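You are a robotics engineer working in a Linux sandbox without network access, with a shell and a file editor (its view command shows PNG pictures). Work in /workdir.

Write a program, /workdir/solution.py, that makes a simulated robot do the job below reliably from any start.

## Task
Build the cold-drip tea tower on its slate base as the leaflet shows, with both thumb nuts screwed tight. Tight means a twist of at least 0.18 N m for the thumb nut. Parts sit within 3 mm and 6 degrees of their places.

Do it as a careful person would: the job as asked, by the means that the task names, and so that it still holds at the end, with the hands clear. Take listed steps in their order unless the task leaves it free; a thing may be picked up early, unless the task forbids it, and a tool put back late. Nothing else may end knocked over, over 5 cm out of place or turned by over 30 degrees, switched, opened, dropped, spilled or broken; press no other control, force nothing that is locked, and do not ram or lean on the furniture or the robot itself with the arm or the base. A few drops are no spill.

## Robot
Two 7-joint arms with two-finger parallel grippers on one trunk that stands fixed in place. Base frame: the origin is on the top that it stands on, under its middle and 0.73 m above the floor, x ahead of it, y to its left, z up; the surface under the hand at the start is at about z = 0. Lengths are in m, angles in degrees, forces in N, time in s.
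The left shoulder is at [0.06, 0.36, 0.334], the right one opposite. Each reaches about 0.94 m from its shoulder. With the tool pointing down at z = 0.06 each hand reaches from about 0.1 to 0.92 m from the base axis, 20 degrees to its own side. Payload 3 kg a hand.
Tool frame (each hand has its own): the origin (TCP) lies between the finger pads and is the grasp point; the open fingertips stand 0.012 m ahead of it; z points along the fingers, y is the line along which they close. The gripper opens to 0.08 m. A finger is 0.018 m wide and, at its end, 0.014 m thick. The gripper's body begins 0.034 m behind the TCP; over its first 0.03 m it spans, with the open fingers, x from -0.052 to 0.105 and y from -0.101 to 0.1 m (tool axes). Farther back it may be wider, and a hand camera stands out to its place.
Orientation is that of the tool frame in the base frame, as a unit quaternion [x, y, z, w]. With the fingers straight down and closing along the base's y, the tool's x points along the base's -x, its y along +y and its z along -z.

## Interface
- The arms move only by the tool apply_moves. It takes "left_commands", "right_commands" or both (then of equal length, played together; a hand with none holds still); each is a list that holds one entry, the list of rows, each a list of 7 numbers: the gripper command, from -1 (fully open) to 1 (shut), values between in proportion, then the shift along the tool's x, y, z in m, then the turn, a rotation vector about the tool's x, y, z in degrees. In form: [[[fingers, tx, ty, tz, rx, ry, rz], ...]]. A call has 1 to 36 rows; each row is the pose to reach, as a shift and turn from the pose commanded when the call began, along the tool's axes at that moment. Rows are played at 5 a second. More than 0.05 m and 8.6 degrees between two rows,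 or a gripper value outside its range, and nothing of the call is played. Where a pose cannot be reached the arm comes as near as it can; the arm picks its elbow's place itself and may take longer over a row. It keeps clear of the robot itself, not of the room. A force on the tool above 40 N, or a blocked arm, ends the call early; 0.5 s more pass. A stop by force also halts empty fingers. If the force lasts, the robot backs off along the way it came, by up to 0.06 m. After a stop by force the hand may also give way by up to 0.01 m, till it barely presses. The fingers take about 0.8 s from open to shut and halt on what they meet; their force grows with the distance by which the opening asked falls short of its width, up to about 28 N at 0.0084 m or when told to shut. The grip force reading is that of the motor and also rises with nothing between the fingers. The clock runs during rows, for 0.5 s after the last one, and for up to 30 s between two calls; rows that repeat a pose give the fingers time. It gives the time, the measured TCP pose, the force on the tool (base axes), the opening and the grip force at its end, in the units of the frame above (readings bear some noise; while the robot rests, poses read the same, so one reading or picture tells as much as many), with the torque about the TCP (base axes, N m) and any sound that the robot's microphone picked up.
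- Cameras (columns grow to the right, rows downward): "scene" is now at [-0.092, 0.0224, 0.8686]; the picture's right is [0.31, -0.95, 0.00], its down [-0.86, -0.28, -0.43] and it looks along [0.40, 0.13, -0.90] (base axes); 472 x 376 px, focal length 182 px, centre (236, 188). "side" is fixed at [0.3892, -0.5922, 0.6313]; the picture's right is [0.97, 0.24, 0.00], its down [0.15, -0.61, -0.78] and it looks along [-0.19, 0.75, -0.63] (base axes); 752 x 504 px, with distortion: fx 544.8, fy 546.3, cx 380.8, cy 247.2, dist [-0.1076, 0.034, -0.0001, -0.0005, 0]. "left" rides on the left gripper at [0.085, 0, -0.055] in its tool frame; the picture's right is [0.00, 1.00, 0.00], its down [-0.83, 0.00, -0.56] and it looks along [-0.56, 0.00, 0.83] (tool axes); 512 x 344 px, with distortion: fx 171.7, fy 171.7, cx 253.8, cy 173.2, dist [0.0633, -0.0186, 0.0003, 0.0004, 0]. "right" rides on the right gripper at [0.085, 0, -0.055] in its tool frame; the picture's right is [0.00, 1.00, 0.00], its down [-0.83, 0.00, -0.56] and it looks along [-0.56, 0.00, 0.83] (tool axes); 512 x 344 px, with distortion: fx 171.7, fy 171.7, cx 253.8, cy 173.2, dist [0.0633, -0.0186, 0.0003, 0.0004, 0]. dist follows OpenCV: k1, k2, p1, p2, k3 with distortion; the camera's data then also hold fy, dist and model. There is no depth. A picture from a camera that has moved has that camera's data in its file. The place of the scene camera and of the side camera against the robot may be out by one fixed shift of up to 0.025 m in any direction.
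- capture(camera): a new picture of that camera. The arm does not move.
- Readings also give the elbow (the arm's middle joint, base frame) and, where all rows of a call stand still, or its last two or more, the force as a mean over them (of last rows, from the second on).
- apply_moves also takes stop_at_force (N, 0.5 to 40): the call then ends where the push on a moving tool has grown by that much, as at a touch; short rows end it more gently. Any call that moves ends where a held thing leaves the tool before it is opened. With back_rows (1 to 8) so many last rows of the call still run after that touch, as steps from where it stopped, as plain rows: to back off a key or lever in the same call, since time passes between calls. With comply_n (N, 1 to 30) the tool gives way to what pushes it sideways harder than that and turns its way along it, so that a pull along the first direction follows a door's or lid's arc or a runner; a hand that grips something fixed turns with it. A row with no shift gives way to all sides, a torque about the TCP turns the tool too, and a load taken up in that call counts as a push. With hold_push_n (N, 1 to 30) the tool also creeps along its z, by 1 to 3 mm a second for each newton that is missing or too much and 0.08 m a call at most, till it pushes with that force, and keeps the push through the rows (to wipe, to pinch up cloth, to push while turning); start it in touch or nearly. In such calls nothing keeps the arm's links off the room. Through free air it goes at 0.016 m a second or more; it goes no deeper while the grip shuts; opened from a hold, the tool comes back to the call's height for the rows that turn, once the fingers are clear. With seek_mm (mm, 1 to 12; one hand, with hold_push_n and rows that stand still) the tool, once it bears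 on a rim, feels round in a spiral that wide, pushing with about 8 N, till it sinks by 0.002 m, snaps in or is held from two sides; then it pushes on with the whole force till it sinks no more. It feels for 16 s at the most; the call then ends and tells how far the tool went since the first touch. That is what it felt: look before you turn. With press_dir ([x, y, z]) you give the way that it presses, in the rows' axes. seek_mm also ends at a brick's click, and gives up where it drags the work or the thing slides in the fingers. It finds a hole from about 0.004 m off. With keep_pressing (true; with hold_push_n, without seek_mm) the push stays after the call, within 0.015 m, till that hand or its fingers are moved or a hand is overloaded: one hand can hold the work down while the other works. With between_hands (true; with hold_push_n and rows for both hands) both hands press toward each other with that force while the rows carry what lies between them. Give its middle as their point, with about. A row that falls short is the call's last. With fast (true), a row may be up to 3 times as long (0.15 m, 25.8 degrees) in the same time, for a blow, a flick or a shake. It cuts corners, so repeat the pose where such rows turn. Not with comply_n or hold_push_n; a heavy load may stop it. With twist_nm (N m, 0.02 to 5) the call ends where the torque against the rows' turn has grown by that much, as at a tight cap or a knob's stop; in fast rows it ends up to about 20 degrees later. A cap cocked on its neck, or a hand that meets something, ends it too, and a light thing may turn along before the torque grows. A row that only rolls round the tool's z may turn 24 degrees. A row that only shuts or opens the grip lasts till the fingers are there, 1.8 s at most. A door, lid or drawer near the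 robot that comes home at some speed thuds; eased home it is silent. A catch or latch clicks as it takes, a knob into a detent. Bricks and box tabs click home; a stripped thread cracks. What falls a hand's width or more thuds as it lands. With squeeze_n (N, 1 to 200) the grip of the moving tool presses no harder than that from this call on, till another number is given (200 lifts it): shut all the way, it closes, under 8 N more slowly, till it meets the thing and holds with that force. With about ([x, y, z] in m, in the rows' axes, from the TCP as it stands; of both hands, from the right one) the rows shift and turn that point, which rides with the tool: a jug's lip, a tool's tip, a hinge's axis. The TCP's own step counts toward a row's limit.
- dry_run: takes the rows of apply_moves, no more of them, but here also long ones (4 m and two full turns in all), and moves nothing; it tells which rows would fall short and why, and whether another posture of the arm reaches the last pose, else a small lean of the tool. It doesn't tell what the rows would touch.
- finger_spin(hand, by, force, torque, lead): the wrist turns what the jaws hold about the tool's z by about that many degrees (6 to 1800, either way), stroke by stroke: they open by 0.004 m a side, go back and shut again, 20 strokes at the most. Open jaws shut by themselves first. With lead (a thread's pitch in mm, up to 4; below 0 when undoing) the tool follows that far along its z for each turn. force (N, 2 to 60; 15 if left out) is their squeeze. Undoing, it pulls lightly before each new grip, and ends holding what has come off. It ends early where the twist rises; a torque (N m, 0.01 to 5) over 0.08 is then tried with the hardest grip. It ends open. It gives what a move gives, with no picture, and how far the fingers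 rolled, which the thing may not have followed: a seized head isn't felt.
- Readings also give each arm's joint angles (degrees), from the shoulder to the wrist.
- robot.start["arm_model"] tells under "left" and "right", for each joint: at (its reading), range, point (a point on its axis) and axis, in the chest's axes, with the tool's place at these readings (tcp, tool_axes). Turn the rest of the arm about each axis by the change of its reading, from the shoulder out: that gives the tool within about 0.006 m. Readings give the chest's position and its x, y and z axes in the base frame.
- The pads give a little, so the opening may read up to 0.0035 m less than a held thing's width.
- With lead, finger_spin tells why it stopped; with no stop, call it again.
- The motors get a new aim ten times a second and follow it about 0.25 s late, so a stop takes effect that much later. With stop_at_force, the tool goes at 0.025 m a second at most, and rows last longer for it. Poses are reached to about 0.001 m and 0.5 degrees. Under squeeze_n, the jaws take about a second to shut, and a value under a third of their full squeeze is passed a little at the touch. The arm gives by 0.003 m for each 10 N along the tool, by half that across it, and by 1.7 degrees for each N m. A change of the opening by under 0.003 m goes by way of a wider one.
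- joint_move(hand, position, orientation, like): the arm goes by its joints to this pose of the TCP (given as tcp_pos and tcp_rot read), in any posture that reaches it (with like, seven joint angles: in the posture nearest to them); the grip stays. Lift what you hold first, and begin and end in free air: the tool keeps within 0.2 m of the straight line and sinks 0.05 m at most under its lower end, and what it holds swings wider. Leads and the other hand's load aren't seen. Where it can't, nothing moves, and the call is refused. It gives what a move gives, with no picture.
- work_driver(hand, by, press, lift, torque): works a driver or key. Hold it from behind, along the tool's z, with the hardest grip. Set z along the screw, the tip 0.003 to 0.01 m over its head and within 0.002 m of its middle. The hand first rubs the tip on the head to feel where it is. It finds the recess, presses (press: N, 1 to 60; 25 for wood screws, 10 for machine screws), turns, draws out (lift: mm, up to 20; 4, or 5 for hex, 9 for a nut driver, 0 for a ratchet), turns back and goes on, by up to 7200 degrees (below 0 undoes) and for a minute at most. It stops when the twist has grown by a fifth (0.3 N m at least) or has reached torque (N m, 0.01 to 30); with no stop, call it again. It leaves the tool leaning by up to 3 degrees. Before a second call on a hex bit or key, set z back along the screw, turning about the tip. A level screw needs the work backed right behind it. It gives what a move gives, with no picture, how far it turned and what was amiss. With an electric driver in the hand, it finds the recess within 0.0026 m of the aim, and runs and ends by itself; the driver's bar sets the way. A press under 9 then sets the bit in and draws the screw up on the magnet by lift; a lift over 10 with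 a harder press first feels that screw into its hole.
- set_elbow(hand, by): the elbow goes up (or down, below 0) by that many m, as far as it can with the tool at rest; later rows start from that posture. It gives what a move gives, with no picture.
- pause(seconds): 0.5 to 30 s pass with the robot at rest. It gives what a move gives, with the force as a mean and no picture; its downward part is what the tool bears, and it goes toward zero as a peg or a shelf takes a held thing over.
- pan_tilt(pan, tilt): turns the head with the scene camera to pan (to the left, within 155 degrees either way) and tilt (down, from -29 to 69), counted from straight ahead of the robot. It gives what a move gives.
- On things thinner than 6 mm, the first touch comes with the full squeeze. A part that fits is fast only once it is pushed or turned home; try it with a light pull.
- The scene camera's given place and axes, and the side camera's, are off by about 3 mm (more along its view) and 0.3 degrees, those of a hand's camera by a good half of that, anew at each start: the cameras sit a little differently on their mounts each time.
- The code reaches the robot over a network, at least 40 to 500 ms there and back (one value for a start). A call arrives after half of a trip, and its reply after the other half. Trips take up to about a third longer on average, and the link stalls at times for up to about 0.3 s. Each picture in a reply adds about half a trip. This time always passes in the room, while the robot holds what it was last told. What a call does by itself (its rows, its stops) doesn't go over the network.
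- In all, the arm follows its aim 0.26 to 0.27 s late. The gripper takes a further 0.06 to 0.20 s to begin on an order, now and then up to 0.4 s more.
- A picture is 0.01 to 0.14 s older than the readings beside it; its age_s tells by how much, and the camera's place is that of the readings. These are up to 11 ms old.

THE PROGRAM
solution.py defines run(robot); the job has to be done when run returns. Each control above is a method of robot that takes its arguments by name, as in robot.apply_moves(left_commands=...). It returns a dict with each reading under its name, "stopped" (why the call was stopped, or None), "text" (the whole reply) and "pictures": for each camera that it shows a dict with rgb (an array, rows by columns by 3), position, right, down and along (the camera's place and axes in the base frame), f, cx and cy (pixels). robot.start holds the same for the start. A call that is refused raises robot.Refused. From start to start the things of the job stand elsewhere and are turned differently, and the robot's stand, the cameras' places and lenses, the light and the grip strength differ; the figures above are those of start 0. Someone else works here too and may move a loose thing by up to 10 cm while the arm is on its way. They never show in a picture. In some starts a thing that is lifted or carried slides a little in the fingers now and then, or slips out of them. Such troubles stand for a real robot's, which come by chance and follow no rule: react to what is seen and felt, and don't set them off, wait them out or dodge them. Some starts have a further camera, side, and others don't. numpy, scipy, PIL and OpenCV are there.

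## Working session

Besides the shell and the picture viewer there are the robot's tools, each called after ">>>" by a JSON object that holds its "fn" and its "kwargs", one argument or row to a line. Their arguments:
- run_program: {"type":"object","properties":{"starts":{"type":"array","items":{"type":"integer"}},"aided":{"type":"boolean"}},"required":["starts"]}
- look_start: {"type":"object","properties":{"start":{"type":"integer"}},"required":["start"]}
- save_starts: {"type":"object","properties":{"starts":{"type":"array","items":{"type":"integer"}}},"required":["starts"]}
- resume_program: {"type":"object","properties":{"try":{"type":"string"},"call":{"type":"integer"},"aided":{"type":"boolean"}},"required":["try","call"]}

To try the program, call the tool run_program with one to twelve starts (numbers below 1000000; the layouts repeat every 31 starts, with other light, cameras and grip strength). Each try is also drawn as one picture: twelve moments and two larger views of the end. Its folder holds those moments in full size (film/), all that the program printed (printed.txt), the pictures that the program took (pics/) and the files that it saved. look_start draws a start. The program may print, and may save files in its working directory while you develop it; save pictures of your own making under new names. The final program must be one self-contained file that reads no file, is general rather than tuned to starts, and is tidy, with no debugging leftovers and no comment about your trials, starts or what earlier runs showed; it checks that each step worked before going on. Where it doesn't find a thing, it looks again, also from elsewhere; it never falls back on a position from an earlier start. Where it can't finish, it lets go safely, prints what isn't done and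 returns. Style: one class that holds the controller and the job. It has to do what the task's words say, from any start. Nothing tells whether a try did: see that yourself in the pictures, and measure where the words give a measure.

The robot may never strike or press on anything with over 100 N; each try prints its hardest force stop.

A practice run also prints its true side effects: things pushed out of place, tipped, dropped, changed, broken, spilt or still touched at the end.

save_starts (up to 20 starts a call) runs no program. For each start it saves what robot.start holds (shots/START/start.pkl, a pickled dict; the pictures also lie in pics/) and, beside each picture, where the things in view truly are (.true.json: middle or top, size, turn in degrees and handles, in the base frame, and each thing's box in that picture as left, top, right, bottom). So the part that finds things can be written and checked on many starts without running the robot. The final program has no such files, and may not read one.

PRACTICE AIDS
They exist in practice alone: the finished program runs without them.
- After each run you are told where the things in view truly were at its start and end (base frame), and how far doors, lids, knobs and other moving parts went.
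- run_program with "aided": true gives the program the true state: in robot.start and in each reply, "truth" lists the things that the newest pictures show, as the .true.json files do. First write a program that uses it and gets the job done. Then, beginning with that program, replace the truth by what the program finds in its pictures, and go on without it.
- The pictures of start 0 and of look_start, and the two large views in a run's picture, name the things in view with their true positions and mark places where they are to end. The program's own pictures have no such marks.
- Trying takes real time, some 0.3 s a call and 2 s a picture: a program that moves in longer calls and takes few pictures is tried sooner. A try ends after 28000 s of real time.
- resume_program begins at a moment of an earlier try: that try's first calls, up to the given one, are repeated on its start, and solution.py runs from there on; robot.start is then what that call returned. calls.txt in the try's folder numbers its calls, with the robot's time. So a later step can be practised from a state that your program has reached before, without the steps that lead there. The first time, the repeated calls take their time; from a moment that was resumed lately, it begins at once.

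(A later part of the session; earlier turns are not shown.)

View /workdir/runs/056_start1054/film.png

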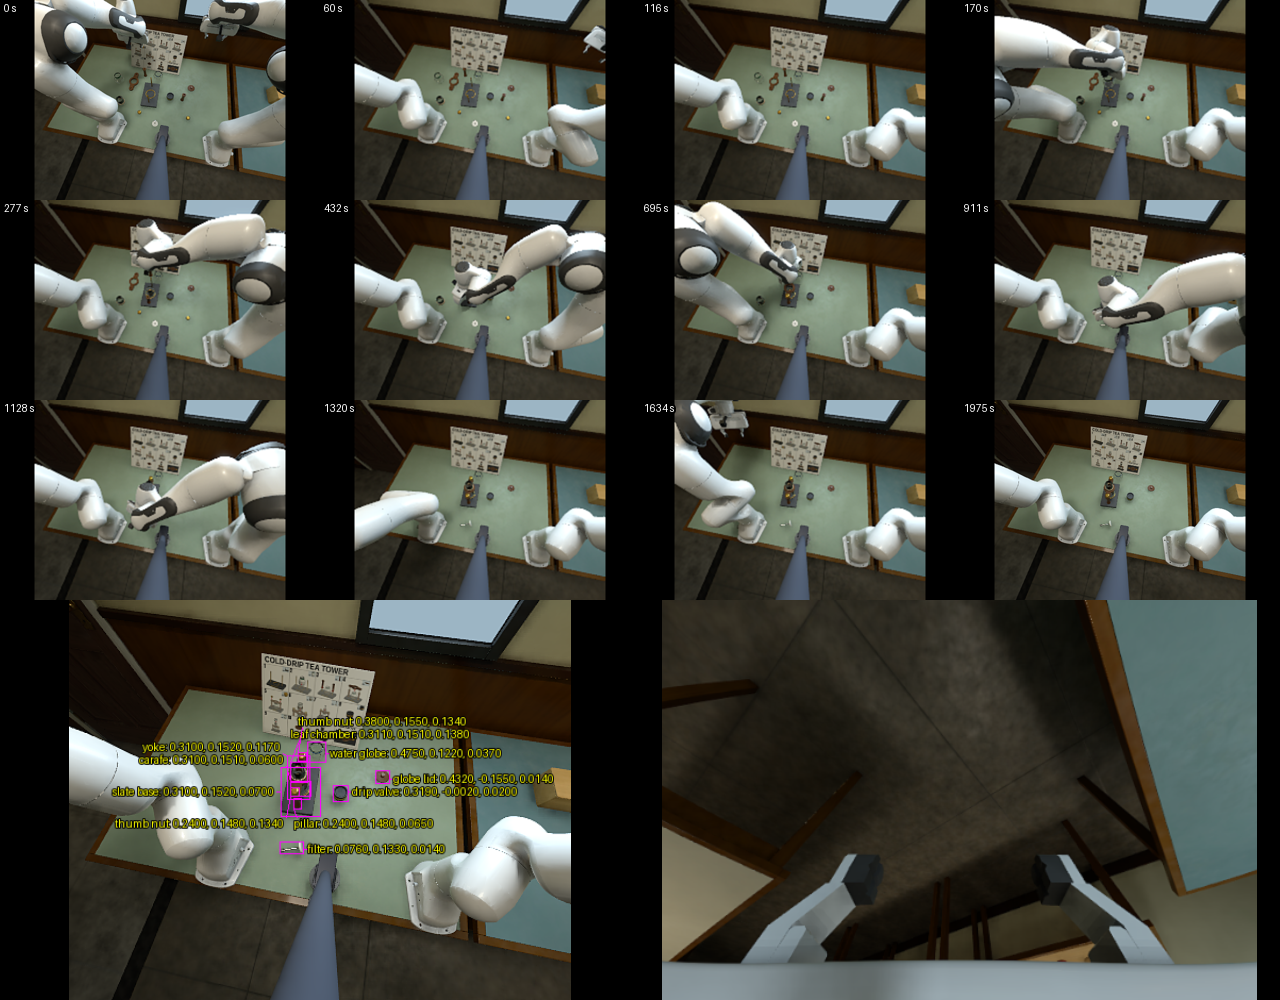

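```bash
cd /workdir && cat src/a_head.py src/b_shapes.py src/c_init.py
```

```text
"""Builds the cold-drip tea tower with two arms and their hand cameras."""
import cv2
import numpy as np
from scipy.spatial.transform import Rotation

HANDS = ("left", "right")
SIDE = {"left": 1.0, "right": -1.0}
SHOULDER = {hand: np.array([0.06, 0.36 * SIDE[hand], 0.334]) for hand in HANDS}
LINKS = np.array([(0, 0, 0), (0, 0, 0), (0, 0, .316), (.0825, 0, 0), (-.0825, 0, .384), (0, 0, 0), (-.088, 0, .207)])
UP = np.array([0.0, 0.0, 1.0])
ALL_ROUND = np.arange(0.0, 360, 10)

# Balls that cover the right arm, and mirrored the left: link, centre in the link's frame, radius.  Link 6 is the tool.
ARM_BALLS = (
    [(0, 0, y, 0, .066) for y in (-.065, .065)]
    + [(2, 0, 0, z, .066) for z in (-.2, -.1)]
    + [(3, 0, y, 0, .068) for y in (-.05, .05)]
    + [(4, 0, 0, z, .07) for z in (-.3, -.22)]
    + [(4, 0, y, z, r) for y, z, r in ((.04, -.14, .06), (.07, -.07, .055), (.075, 0, .062), (0, 0, .062))]
    + [(5, -.088, 0, z, .058) for z in (-.01, .035)]
    + [(6, 0, 0, -.14, .05), (6, 0, .07, -.138, .034), (6, 0, -.07, -.138, .034)]
    + [(6, 0, y, -.098, .032) for y in np.linspace(-.075, .075, 7)]
    + [(6, 0, y, -.07, .025) for y in np.linspace(-.08, .08, 7)]
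    + [(6, x, y, -.044, .01) for x in (-.011, .011) for y in np.linspace(-.092, .092, 14)]
    + [(6, x, y, z, r) for y in (-.018, .018) for x, z, r in ((-.043, -.052, .0115), (-.037, -.072, .022), (-.037, -.095, .022))]
    + [(6, .094, 0, -.068, .022), (6, .065, 0, -.085, .012), (6, .045, 0, -.096, .012)]
)
FOREARM = [i for i, ball in enumerate(ARM_BALLS) if 3 <= ball[0] <= 5]
# Balls of one finger: distance from its pad, place along the tool's z, radius.
FINGER_BALLS = ((.007, .004, .008), (.009, -.006, .009), (.014, -.017, .011), (.015, -.027, .012))
# Convex pieces of one finger as its camera sees them; a corner is (half width, distance from the pad, tool z).
HAND_HULLS = (((.0095, 0, .0125), (.0095, .0145, .0125), (.0095, 0, -.007), (.0095, .0145, -.007)),
              ((.0095, .008, -.005), (.0095, .0145, -.005), (.011, .016, -.028), (.011, .027, -.026)),
              ((.011, .002, -.03), (.011, .027, -.026), (.011, 0, -.038), (.011, .027, -.038)))
PALM_EDGE = np.array([0.018, 0, -0.0365])
MOUNT_SLACK = np.array([.002, .002, .002, .003, .003, .003])
CAMERA = np.array([[0.085, 0, -0.055], [-0.56, 0, 0.83]])
# How far a fit may move a thing that stands on the table, and a little more for what the arm's readings miss.
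FLAT = np.array([.002, .002, 0, 0, 0, .02])
STEADY = np.array([0, 0, .001, .002, .002, 0])
# Where a part feels for its seat, in turn: mm along the tool's x (what its camera judges worst) and y, and a yaw in degrees.
NUDGES = np.array([(0, 0, 0), (1.1, 0, 0), (-1.1, 0, 0), (0, .5, .5), (0, -.5, -.5), (.5, -1.1, .5), (-.5, 1.1, -.5),
                   (2.2, .5, 0), (-2.2, -.5, 0), (-1, -1.2, .5), (1, 1.2, -.5), (2.2, -.9, -.5), (-2.2, .9, .5),
                   (3.3, 0, 0), (-3.3, 0, 0), (0, 2.2, 1), (0, -2.2, -1), (1.6, 2.2, 0), (-1.6, -2.2, 0),
                   (1.6, -2.2, 0), (-1.6, 2.2, 0)]) * (0.001, 0.001, 1)

# Each part in mm: radius, height, lowest place of the fingertips on it, width between the pads.
PARTS = {
    "yoke": (39, 14, 2.5, 13.5), "drip valve": (27, 40, 20, 53.5), "pillar": (13.5, 90, 74, 26),
    "leaf chamber": (29.5, 68, 44, 49), "carafe": (36, 80, 64, 47), "water globe": (36, 74, 63, 51),
    "lid": (28, 27, 13.5, 16.5), "filter": (21, 78, 66, 12.5), "thumb nut": (13.5, 21, 4.5, 26),
}
PARTS = {kind: np.array(sizes) / 1000 for kind, sizes in PARTS.items()}
# The leaflet's steps: the part, its place along the base, and the height of its foot as it enters and at rest.
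STEPS = (
    ("carafe", 0, .024, .020), ("pillar", -.07, .139, .020), ("pillar", .07, .139, .020), ("yoke", 0, .139, .110),
    ("thumb nut", -.07, .139, .131), ("thumb nut", .07, .139, .131), ("leaf chamber", 0, .124, .104),
    ("filter", 0, .172, .109), ("drip valve", 0, .172, .164), ("water globe", 0, .204, .194), ("lid", 0, .268, .261),
)
LOOSE_FITS = ("drip valve", "water globe", "lid")
# Where things are set out on the table, and how far a fallen one can roll.
TABLE, WHOLE_TABLE = (-0.05, 0.68, -0.47, 0.66), (-0.05, 0.77, -0.59, 0.66)
# Where each camera stands to see the whole table: x, y, yaw.
SURVEY = {"left": ((.47, .42, 0), (.25, .45, 0), (.2, .1, -45), (.45, .12, -20)), "right": ((.45, -.2, 0), (.2, -.15, 45))}
LEANS = (0, 15, -15, 25, -25, -30, 35, -35, 45, 50, 55, 60)
LIFT = 0.1
# The nuts: the height of a tight one's foot, the height of the grip on it, and its thread's lead in mm.
NUT_TIGHT, NUT_GRIP, LEAD = 0.124, 0.144, 1.25

# What the cameras see of each thing: a colour and its drums, in mm.  A drum is (x, half length, half width, radius,
# foot, top); a negative radius makes it a hole.
SHAPES = {
    "base": {"grey": [(0, 99.7, 59.8, 0, 0, 20)],
             "brass": [(0, 0, 0, 36.4, 22, 23), (0, 0, 0, -33.6, 22, 23), (-70, 0, 0, 3.7, 20, 138), (70, 0, 0, 3.7, 20, 138)]},
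    "carafe": {"dark": [(0, 0, 0, 23.7, 67.8, 80)]},
    "pillar": {"wood": [(0, 0, 0, 13.3, 1.5, 8.3), (0, 0, 0, 9.6, 8.3, 82.8), (0, 0, 0, 13.3, 82.8, 89.5)]},
    "yoke": {"wood": [(0, 0, 0, 39, 0, 14), (0, 70, 0, 17, 0, 14), (0, 0, 0, -26, 0, 14)]},
    "thumb nut": {"brass": [(0, 0, 0, 9.7, 0, 5.6), (0, 0, 0, 13.4, 5.6, 18.8), (0, 0, 0, 11.6, 18.8, 20.2),
                            (0, 0, 0, 9.5, 20.2, 21.6)]},
    "leaf chamber": {"dark": [(0, 0, 0, 24.9, 65, 68)], "cork": [(0, 0, 0, 29, 20.2, 32.5)]},
    "filter": {"white": [(0, 0, 0, 20.6, 4.3, 7.8)]},
    "drip valve": {"solid": [(0, 0, 0, 20.5, 0, 9.2), (0, 0, 0, 26.9, 9.2, 40.6)]},
    "water globe": {"dark": [(0, 0, 0, 25.7, 64.2, 73.7)]},
    "lid": {"wood": [(0, 0, 0, 22, 0, 8.6), (0, 0, 0, 27.9, 8.6, 12), (0, 0, 0, 8.5, 12, 27)]},
}
# How each thing is told from the rest: the step of the search in mm, the yaws to try, and level loops of
# (colour, share of the loop that shows it, or below 0 that must not, x, half length, half width, radius, height).
SIGNS = {
    "base": (12, range(0, 180, 12), [("grey", .8, 0, 90, 50, 0, 20), ("grey", -.6, 0, 100, 60, 12, 12)]),
    "leaflet": (10, range(-12, 13, 3), [("pale", .9, -88, 0, 205, 0, 14), ("pale", -.8, -106, 0, 205, 0, 0),
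                                        ("pale", .9, -50, 0, 205, 0, 80)]),
    "carafe": (4, [0], [("dark", .8, 0, 0, 0, 22.5, 76), ("dark", -.9, 0, 0, 0, 11, 76), ("green", .3, 0, 0, 0, 23, 71),
                        ("blue", -.4, 0, 0, 0, 23, 71), ("wood", -.5, 0, 0, 0, 22.5, 76)]),
    "pillar": (5, [0], [("wood", .9, 0, 0, 0, 9, 88), ("wood", .9, 0, 0, 0, 4, 60), ("wood", .9, 0, 0, 0, 4, 30),
                        ("wood", .9, 0, 0, 0, 8, 5), ("wood", -.9, 0, 0, 0, 21, 88), ("wood", -.9, 0, 0, 0, 26, 5)]),
    "yoke": (7, range(0, 180, 12), [("wood", .9, 0, 0, 0, 32.5, 12), ("wood", -.8, 0, 0, 0, 10, 7),
                                    ("wood", .9, -62, 16, 0, 8, 12), ("wood", .9, 62, 16, 0, 8, 12),
                                    ("wood", -.6, 0, 50, 0, 52, 7)]),
    "thumb nut": (5, [0], [("brass", .9, 0, 0, 0, 3, 15), ("brass", .9, 0, 0, 0, 9.5, 15), ("brass", -.3, 0, 0, 0, 24, 12),
                           ("table", .7, 0, 0, 0, 24, 12)]),
    "leaf chamber": (4, [0], [("dark", .7, 0, 0, 0, 23.5, 66), ("cork", .5, 0, 0, 0, 27.5, 27), ("cork", -.8, 0, 0, 0, 39, 27),
                              ("wood", -.4, 0, 0, 0, 23.5, 66), ("grey", -.6, 0, 0, 0, 20, 40), ("wood", -.4, 0, 0, 0, 10, 27)]),
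    "filter": (6, [0], [("white", .8, 0, 0, 0, 15, 5), ("white", -.6, 0, 0, 0, 29, 3)]),
    "drip valve": (6, [0], [("grey", .8, 0, 0, 0, 21, 40), ("grey", .8, 0, 0, 0, 9, 40), ("grey", -.6, 0, 0, 0, 36, 38),
                            ("solid", .9, 0, 0, 0, 21, 14)]),
    "water globe": (4, [0], [("dark", .7, 0, 0, 0, 24.5, 71), ("dark", -.9, 0, 0, 0, 12, 71), ("blue", .25, 0, 0, 0, 25, 68),
                             ("green", -.6, 0, 0, 0, 25, 68), ("wood", -.5, 0, 0, 0, 24.5, 71)]),
    "lid": (6, [0], [("wood", .9, 0, 0, 0, 22, 11), ("wood", .9, 0, 0, 0, 9, 11), ("wood", -.6, 0, 0, 0, 38, 9)]),
}

# The tilts at which a fallen part comes to rest; for each, in mm, the height of its middle, the grip's place on its axis
# and its width there.  A lid that is let go at its least tilt tips upright by itself.
RESTS = {
    "carafe": {90: (36, 79, 47)}, "pillar": {90: (13.5, 88, 26)}, "filter": {101: (14, 74, 12.5)},
    "thumb nut": {90: (13.5, 17, 26), 180: (10.5, 12, 26)},
    "water globe": {58: (36, 78, 51), 90: (35, 78, 51), 180: (37, -4, 41)},
    "leaf chamber": {76: (32, 62, 49), 90: (29.5, 62, 49), 180: (34, 6, 49)},
    "drip valve": {47: (28.5, 32, 53.5), 90: (27, 30, 53.5), 180: (20, 14, 53.5)},
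    "lid": {62: (27.5, 10, 56), 142: (16, 10, 56), 180: (13.5, 10, 56)},
}
# How fallen parts look, by kind and tilt.  A last number tilts a loop.
SHAPES.update({
    ("carafe", 90): {"green": [(0, 0, 0, 24, 68, 77.5)]},
    **{("leaf chamber", tilt): {"cork": SHAPES["leaf chamber"]["cork"]} for tilt in RESTS["leaf chamber"]},
    ("filter", 101): {"pale": [(0, 0, 0, 20.6, 1, 7), (0, 0, 0, 2.3, 7, 67), (0, 0, 0, 6.2, 67, 78)]},
    ("water globe", 180): {"dark": [(0, 0, 0, 20.5, 0, 9)]},
})
SIGNS.update({
    ("carafe", 90): (5, range(0, 360, 15), [("green", .6, 33, 0, 0, 23.5, 36, 90), ("green", -.6, 12, 0, 20, 1, 36),
                                            ("dark", .4, -38, 0, 0, 29, 36, 90)]),
    ("pillar", 90): (7, range(0, 180, 12), [("wood", .9, 0, 36, 0, 4, 13), ("wood", -.5, 0, 40, 0, 22, 10),
                                            ("table", .7, 0, 40, 0, 22, 10)]),
    **{("leaf chamber", tilt): (4, range(0, 360, 12), [
        ("cork", .7, -8, 0, 0, 27.5, 30, tilt), ("cork", -.5, 20, 6, 12, 4, 40), ("wood", -1, -8, 0, 0, 27.5, 30, tilt),
        ("edge", .7, 33, 0, 0, 24, 30 + rise, tilt), ("edge", .7, -31, 0, 0, 22, 30 - rise / 2, tilt),
        ("edge", -.9, -51, 0, 18, 3, 30)]) for tilt, rise in ((76, 10), (90, 0))},
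    ("leaf chamber", 180): (4, [0], [("cork", .7, 0, 0, 0, 27.5, 43), ("cork", -.8, 0, 0, 0, 39, 43), ("edge", .7, 0, 0, 0, 23, 66),
                                     ("wood", -.6, 0, 0, 0, 12, 43), ("grey", -.6, 0, 0, 0, 20, 40)]),
    ("drip valve", 90): (6, [0], [("solid", .9, 0, 0, 0, 17, 35), ("brass", .2, 0, 0, 0, 14, 45), ("grey", .3, 0, 0, 0, 17, 40),
                                  ("solid", -.7, 0, 0, 0, 46, 27)]),
    ("filter", 101): (5, range(0, 360, 10), [("pale", .8, -33, 0, 0, 13, 20, 101), ("pale", .7, 32, 0, 0, 3, 8),
                                             ("pale", .5, 0, 22, 0, 1, 14), ("table", .8, 10, 18, 0, 15, 10),
                                             ("pale", -.4, -33, 0, 0, 32, 20)]),
    **{("water globe", tilt): (5, range(0, 360, 15), [
        ("blue", .6, x, 0, 0, 25.5, z, tilt), ("blue", -.6, -5, 0, 0, 12, 33), ("table", .6, 0, 0, 0, 55, 30),
        ("blue", -.25, x, 0, 0, 48, z), ("edge", .4, -x, 0, 0, 20, 71 - z, tilt)]) for tilt, x, z in ((58, 26, 52), (90, 31, 35))},
    ("water globe", 180): (4, [0], [("dark", .6, 0, 0, 0, 19.5, 68), ("dark", .6, 0, 0, 0, 24, 5), ("dark", -.9, 0, 0, 0, 9, 68),
                                    ("table", .7, 0, 0, 0, 9, 68), ("dark", -.9, 0, 0, 0, 48, 37), ("blue", -.5, 0, 0, 0, 25, 68)]),
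})


class TeaTower:
    def __init__(self, robot):
        self.robot = robot
        self.state = dict(robot.start)
        self.limits = np.radians(robot.start["arm_model"]["left"]["range"])
        self.order = {hand: self.pose(hand) for hand in HANDS}
        self.opening = {hand: 0.08 for hand in HANDS}
        self.load = {hand: None for hand in HANDS}
        self.mount = {hand: np.zeros(6) for hand in HANDS}
        self.leaflet = None
        self.base = None
        self.loose = []
        self.built = []
        self.held = None
        self.barred = []
        self.decoys = []
        self.upset = set()
```

```bash
cd /workdir && cat src/d_motion.py
```

```text
    # ------------------------------------------------------------------ kinematics

    @staticmethod
    def turn(axis, angle):
        """Rotation matrices about y or z, for any array of angles in radians."""
        c, s = np.cos(angle), np.sin(angle)
        o, l = np.zeros_like(c), np.ones_like(c)
        rows = (c, -s, o, s, c, o, o, o, l) if axis == "z" else (c, o, s, o, l, o, -s, o, c)
        return np.stack(rows, -1).reshape(np.shape(angle) + (3, 3))

    def attitude(self, yaw, lean=0.0):
        """The tool pointing down, turned by yaw; a positive lean raises its camera."""
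        yaw, lean = np.broadcast_arrays(np.radians(yaw), np.radians(lean))
        return self.turn("z", yaw) @ self.turn("y", np.pi + lean)

    @staticmethod
    def yaw_and_lean(rot):
        return np.degrees(np.arctan2(-rot[0, 1], rot[1, 1])), np.degrees(np.arctan2(rot[2, 0], -rot[2, 2]))

    @staticmethod
    def bearing(hand, point):
        offset = np.asarray(point)[..., :2] - SHOULDER[hand][:2]
        return np.degrees(np.arctan2(offset[..., 1], offset[..., 0]))

    def twist(self, hand, point, yaw):
        """The yaw counted from the arm's own direction, within the range of the last joint."""
        middle = -45 * SIDE[hand]
        return (yaw - self.bearing(hand, point) - middle + 180) % 360 - 180 + middle

    def frames(self, hand, joints):
        """Origins (n, 7, 3) and axes (n, 7, 3, 3) of the links for n postures."""
        origin = np.tile(SHOULDER[hand], (len(joints), 1))
        axes = np.tile(np.eye(3), (len(joints), 1, 1))
        origins, rotations = [], []
        for i, link in enumerate(LINKS):
            origin = origin + axes @ link
            axes = axes @ (self.turn("y", joints[:, i]) if i % 2 else self.turn("z", -SIDE[hand] * joints[:, i]))
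            origins.append(origin)
            rotations.append(axes)
        return np.stack(origins, 1), np.stack(rotations, 1)

    def solve(self, hand, joints, points, rots, rounds):
        """The postures nearest to the given ones that reach the poses, and their room to the joint limits."""
        low, high = self.limits.T
        for _ in range(rounds + 1):
            origins, axes = self.frames(hand, joints)
            spin = -SIDE[hand] * axes[:, :, :, 2]
            spin[:, 1::2] = axes[:, 1::2, :, 1]
            jacobian = np.concatenate([np.cross(spin, origins[:, 6:] - origins), 0.3 * spin], 2)
            error = np.hstack([points - origins[:, 6],
                               0.3 * Rotation.from_matrix(rots @ axes[:, 6].transpose(0, 2, 1)).as_rotvec()])
            for _ in range(2):
                square = jacobian.transpose(0, 2, 1) @ jacobian + 1e-5 * np.eye(6)
                step = (jacobian @ np.linalg.solve(square, error[..., None]))[..., 0]
                held = ((joints <= low) & (step < 0)) | ((joints >= high) & (step > 0))
                if not held.any():
                    break
                jacobian[held] = 0
            joints = np.clip(joints + step / np.maximum(1, np.abs(step).max(1, keepdims=True) / 0.4), low, high)
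        room = np.degrees(np.minimum(joints - low, high - joints))
        room[:, 3] = np.minimum(room[:, 3], np.degrees(joints[:, 3]) - 40)
        return joints, np.where(np.linalg.norm(error, axis=1) < 0.002, room.min(1), -90.0)

    def posture(self, hand, points, yaws, leans):
        """Elbow-up postures for the poses, and their room to the joint limits in degrees."""
        seed = np.tile([0.0, 10, 0, 130, 0, 40, 0], (len(points), 1))
        seed[:, 0] = -SIDE[hand] * self.bearing(hand, points)
        seed[:, 6] = SIDE[hand] * self.twist(hand, points, yaws)
        rots = self.attitude(yaws, leans)
        joints, room = self.solve(hand, np.radians(seed), points, rots, 14)
        for who, point, rot in self.barred:
            room[(who == hand) & (np.linalg.norm((points - point)[:, :2], axis=1) < 0.03) & ((rots * rot).sum((1, 2)) > 2.9)] = -90
        return joints, room

    # ------------------------------------------------------------------ clearance

    def balls(self, hand, joints, opening, load=None):
        """Centres (n, m, 3) and radii (m) of the balls that cover the arm and its load."""
        rows = ARM_BALLS + [(6, 0, s * (opening / 2 + y), z, r) for s in (-1, 1) for y, z, r in FINGER_BALLS]
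        rows = np.vstack([np.multiply(rows, (1, 1, -SIDE[hand], 1, 1)), *((6, *ball) for ball in load or [])])
        origins, axes = self.frames(hand, joints)
        link = rows[:, 0].astype(int)
        return origins[:, link] + np.einsum("nmij,mj->nmi", axes[:, link], rows[:, 1:4]), rows[:, 4]

    @staticmethod
    def distance(points, solids):
        """Distance from points to the nearest upright solid (x, y, yaw, half x, half y, rounding, foot, top)."""
        nearest = np.full(points.shape[:-1], np.inf)
        for x, y, yaw, half_x, half_y, rounding, foot, top in solids:
            dx, dy = points[..., 0] - x, points[..., 1] - y
            if half_x or half_y:
                c, s = np.cos(np.radians(yaw)), np.sin(np.radians(yaw))
                dx, dy = np.abs(c * dx + s * dy) - half_x, np.abs(c * dy - s * dx) - half_y
                across = np.hypot(np.maximum(dx, 0), np.maximum(dy, 0)) + np.minimum(np.maximum(dx, dy), 0) - rounding
            else:
                across = np.hypot(dx, dy) - rounding
            along = np.maximum(foot - points[..., 2], points[..., 2] - top)
            outside = np.hypot(np.maximum(across, 0), np.maximum(along, 0))
            nearest = np.minimum(nearest, outside + np.minimum(np.maximum(across, along), 0))
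        return nearest

    @staticmethod
    def stand():
        """The mast and the arms' feet, with the room that the robot keeps round them."""
        solids = [(0, 0, 0, 0, 0, .055, 0, .09), (-.02, 0, 0, .09, .03, 0, .08, .11)]
        solids += [(-0.15 * (z + .075), 0, 0, 0, 0, .025 if z < .34 else .008, z, z + .05) for z in np.arange(.1, .8, .05)]
        for x, y, _ in SHOULDER.values():
            solids += [(x, y, 0, 0, 0, .064, 0, .3), (x - .085, y, 0, .07, .095, 0, 0, .03), (x - .07, y, 0, .07, .07, 0, 0, .13),
                       (x, y, 0, 0, 0, .096, .03, .14), (x, y, 0, 0, 0, .072, 0, .06)]
        return solids

    def robot_solids(self, hand, other_joints=None):
        """The stand and the other arm, with the room that the robot keeps round it."""
        other = HANDS[hand == "left"]
        centres, radii = self.balls(other, self.joints(other)[None] if other_joints is None else other_joints, 0.08)
        return self.stand() + [(x, y, 0, 0, 0, r, z - .8 * r, z + .8 * r) for (x, y, z), r in zip(centres[0], radii + .008) if r > .032]

    def clearance(self, hand, joints, solids, opening, load=None):
        """For each posture, the gap between the moving arm and the solids, the table or its own shoulder."""
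        centres, radii = self.balls(hand, joints, opening, load)
        arm, fingers = slice(len(ARM_BALLS)), slice(len(ARM_BALLS), len(ARM_BALLS) + 2 * len(FINGER_BALLS))
        gaps = self.distance(centres[:, 4:], solids) - radii[4:]
        table = centres[:, arm, 2] - radii[arm]
        own = np.linalg.norm(centres[:, 8:, None] - centres[:, None, :4], axis=3) - radii[8:, None] - radii[:4] + 0.03
        # The robot keeps its fingers further from its stand than the rest of the hand.
        kept = 0.5 * (self.distance(centres[:, fingers], self.stand()) - radii[fingers])
        return np.hstack([gaps, table, own.min(2), kept]).min(1)

    # ------------------------------------------------------------------ moving

    def call(self, control, **arguments):
        reply = getattr(self.robot, control)(**arguments)
        self.state.update(reply)
        return reply

    def pose(self, hand):
        return np.array(self.state[hand + "_tcp_pos"]), Rotation.from_quat(self.state[hand + "_tcp_rot"]).as_matrix()

    def joints(self, hand):
        return np.radians(self.state[hand + "_joint angles"])

    def play(self, hand, poses, **options):
        """Moves the tool through the poses, one row each; returns why it was stopped, or None.

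        Rows count from the pose last ordered, which the arm meets only to about a millimetre, so that pose is kept.
        """
        grip = float(np.clip(1 - self.opening[hand] / 0.04, -1, 1))
        for first in range(0, len(poses), 36):
            point, rot = self.order[hand]
            part = poses[first:first + 36]
            rows = [[grip, *(rot.T @ (p - point)).tolist(), *Rotation.from_matrix(rot.T @ r).as_rotvec(degrees=True).tolist()]
                    for p, r in part]
            stopped = self.call("apply_moves", **{hand + "_commands": [rows]}, **options)["stopped"]
            miss = self.gap(self.pose(hand), part[-1])
            self.order[hand] = self.pose(hand) if stopped or miss > 0.0025 or "comply_n" in options else part[-1]
            self.check_grip(hand)
            if stopped or miss > 0.008:
                return stopped or "not there"
        return None

    @staticmethod
    def gap(a, b):
        """How far apart two poses are, with a turn counted as the way of a point 0.1 m off its axis."""
        return max(np.linalg.norm(a[0] - b[0]), 0.1 * Rotation.from_matrix(a[1].T @ b[1]).magnitude())

    def check_grip(self, hand):
        """Notices a part that has left the fingers."""
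        if self.held and self.held["hand"] == hand:
            part = self.held["part"]
            if self.state[hand + "_gripper_force"] < 3 or self.state[hand + "_grip_width"] < self.held["plan"]["hold"][2] - 0.006:
                self.load[hand] = self.held = None
                self.lose(part, "slipped out of the fingers")

    def line(self, start, end, step):
        """Poses along a straight line, no more than step apart."""
        turn = Rotation.from_matrix(start[1].T @ end[1]).as_rotvec()
        count = int(max(np.linalg.norm(end[0] - start[0]) / step, np.linalg.norm(turn) / 0.1) + 0.999) or 1
        return [(start[0] + (end[0] - start[0]) * t, start[1] @ Rotation.from_rotvec(turn * t).as_matrix())
                for t in np.arange(1, count + 1) / count]

    def slide(self, hand, point, rot=None, step=0.02, **options):
        end = np.array(point, float), self.order[hand][1] if rot is None else rot
        return self.play(hand, self.line(self.order[hand], end, step), **options)

    def within_reach(self, hand, way):
        """Pushes rows of (radius, bearing, height, twist, lean) out or in till the wrist can follow."""
        way = way.copy()
        twist, lean = np.radians(way[:, 3]), np.radians(way[:, 4])
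        out = np.sin(lean) * np.cos(twist)
        flat = np.sqrt(1 - out ** 2)
        rise = way[:, 2] + 0.207 * np.cos(lean) + 0.088 * out * np.cos(lean) / flat - 0.334
        aside = (0.207 + 0.088 * out / flat) * np.sin(lean) * np.sin(twist)
        near, far = (np.sqrt(np.maximum(reach ** 2 - rise ** 2 - aside ** 2, 0.01)) for reach in (0.24, 0.69))
        offset = 0.207 * out - 0.088 * flat
        way[:, 0] = np.clip(way[:, 0], near - offset, far - offset)
        return way

    def polar(self, hand, point, yaw, lean):
        radius = np.linalg.norm(point[:2] - SHOULDER[hand][:2])
        return np.array([radius, self.bearing(hand, point), point[2], self.twist(hand, point, yaw), lean])

    def sweep(self, hand, corners, step):
        """Poses along arcs round the shoulder through the corners, easing into each."""
        ways = []
        for a, b in zip(corners, corners[1:]):
            change = b - a
            length = np.linalg.norm([change[0], np.radians(change[1]) * max(a[0], b[0]), change[2]])
            angle = np.hypot(change[1] + change[3], change[4])
            if length > 1e-4 or angle > 0.1:
                count = int(1.2 * max(length / step, angle / 7.5)) + 2
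                t = np.arange(1, count + 1) / count
                ways.append(a + np.outer(t - 0.19 * np.sin(2 * np.pi * t) / (2 * np.pi), change))
        way = np.vstack(ways) if ways else corners[-1][None]
        way[:-1] = self.within_reach(hand, way[:-1])
        bearing = np.radians(way[:, 1])
        points = np.column_stack([SHOULDER[hand][0] + way[:, 0] * np.cos(bearing),
                                  SHOULDER[hand][1] + way[:, 0] * np.sin(bearing), way[:, 2]])
        return list(zip(points, self.attitude(way[:, 1] + way[:, 3], way[:, 4])))

    def follow(self, hand, joints, poses):
        """The postures that the arm is expected to pass, or None where it could not follow."""
        passed, least = [], None
        for point, rot in poses:
            joints, room = self.solve(hand, joints.reshape(1, 7), point[None], rot[None], 3)
            least = np.clip(room[0] - 3, -60, 0) if least is None else least
            if room[0] < least:
                return None
            passed.append(joints[0])
        return np.array(passed)

    def route(self, hand, point, yaw, lean, solids):
        """The lowest way over everything to the pose; failing that, the one with the widest gap."""
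        start = self.polar(hand, self.order[hand][0], *self.yaw_and_lean(self.order[hand][1]))
        end = self.polar(hand, point, yaw, lean)
        step = 0.028 if self.load[hand] else 0.04
        best, widest = None, -np.inf
        heights = [z for z in np.arange(0.1, 0.5, 0.04) if z > min(start[2], end[2])]
        for radius, height in [(None, None)] + [(radius, z) for radius in (None, 0.33, 0.5, 0.62) for z in heights]:
            corners = [start, end]
            if height is not None:
                over = np.array(corners)
                over[:, 2] = np.maximum(height, over[:, 2])
                middle = [] if radius is None else [np.array([radius, *corner[1:]]) for corner in over]
                corners = [start, *self.within_reach(hand, np.array([over[0], *middle, over[1]])), end]
            poses = [self.order[hand]]
            for pose in self.sweep(hand, corners, step):
                poses += self.line(poses[-1], pose, 0.044) if self.apart(poses[-1], pose) else [pose]
            joints = self.follow(hand, self.joints(hand), poses)
            if joints is None:
                continue
            gaps = self.clearance(hand, joints, solids, self.opening[hand], self.load[hand])
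            points = np.array([p for p, _ in poses])
            away = np.minimum(np.linalg.norm(points - points[0], axis=1) * 0.3 + gaps[0],
                              np.linalg.norm(points - points[-1], axis=1) * 0.3 + gaps[-1])
            tight = gaps < np.minimum(0.025, away - 0.002)
            if not tight.any():
                return poses[1:]
            if gaps[tight].min() > max(widest, min(0.002, gaps[0] - 0.003)):
                best, widest = poses[1:], gaps[tight].min()
        return best

    @staticmethod
    def apart(a, b):
        return np.linalg.norm(a[0] - b[0]) > 0.045 or Rotation.from_matrix(a[1].T @ b[1]).magnitude() > 0.14
```

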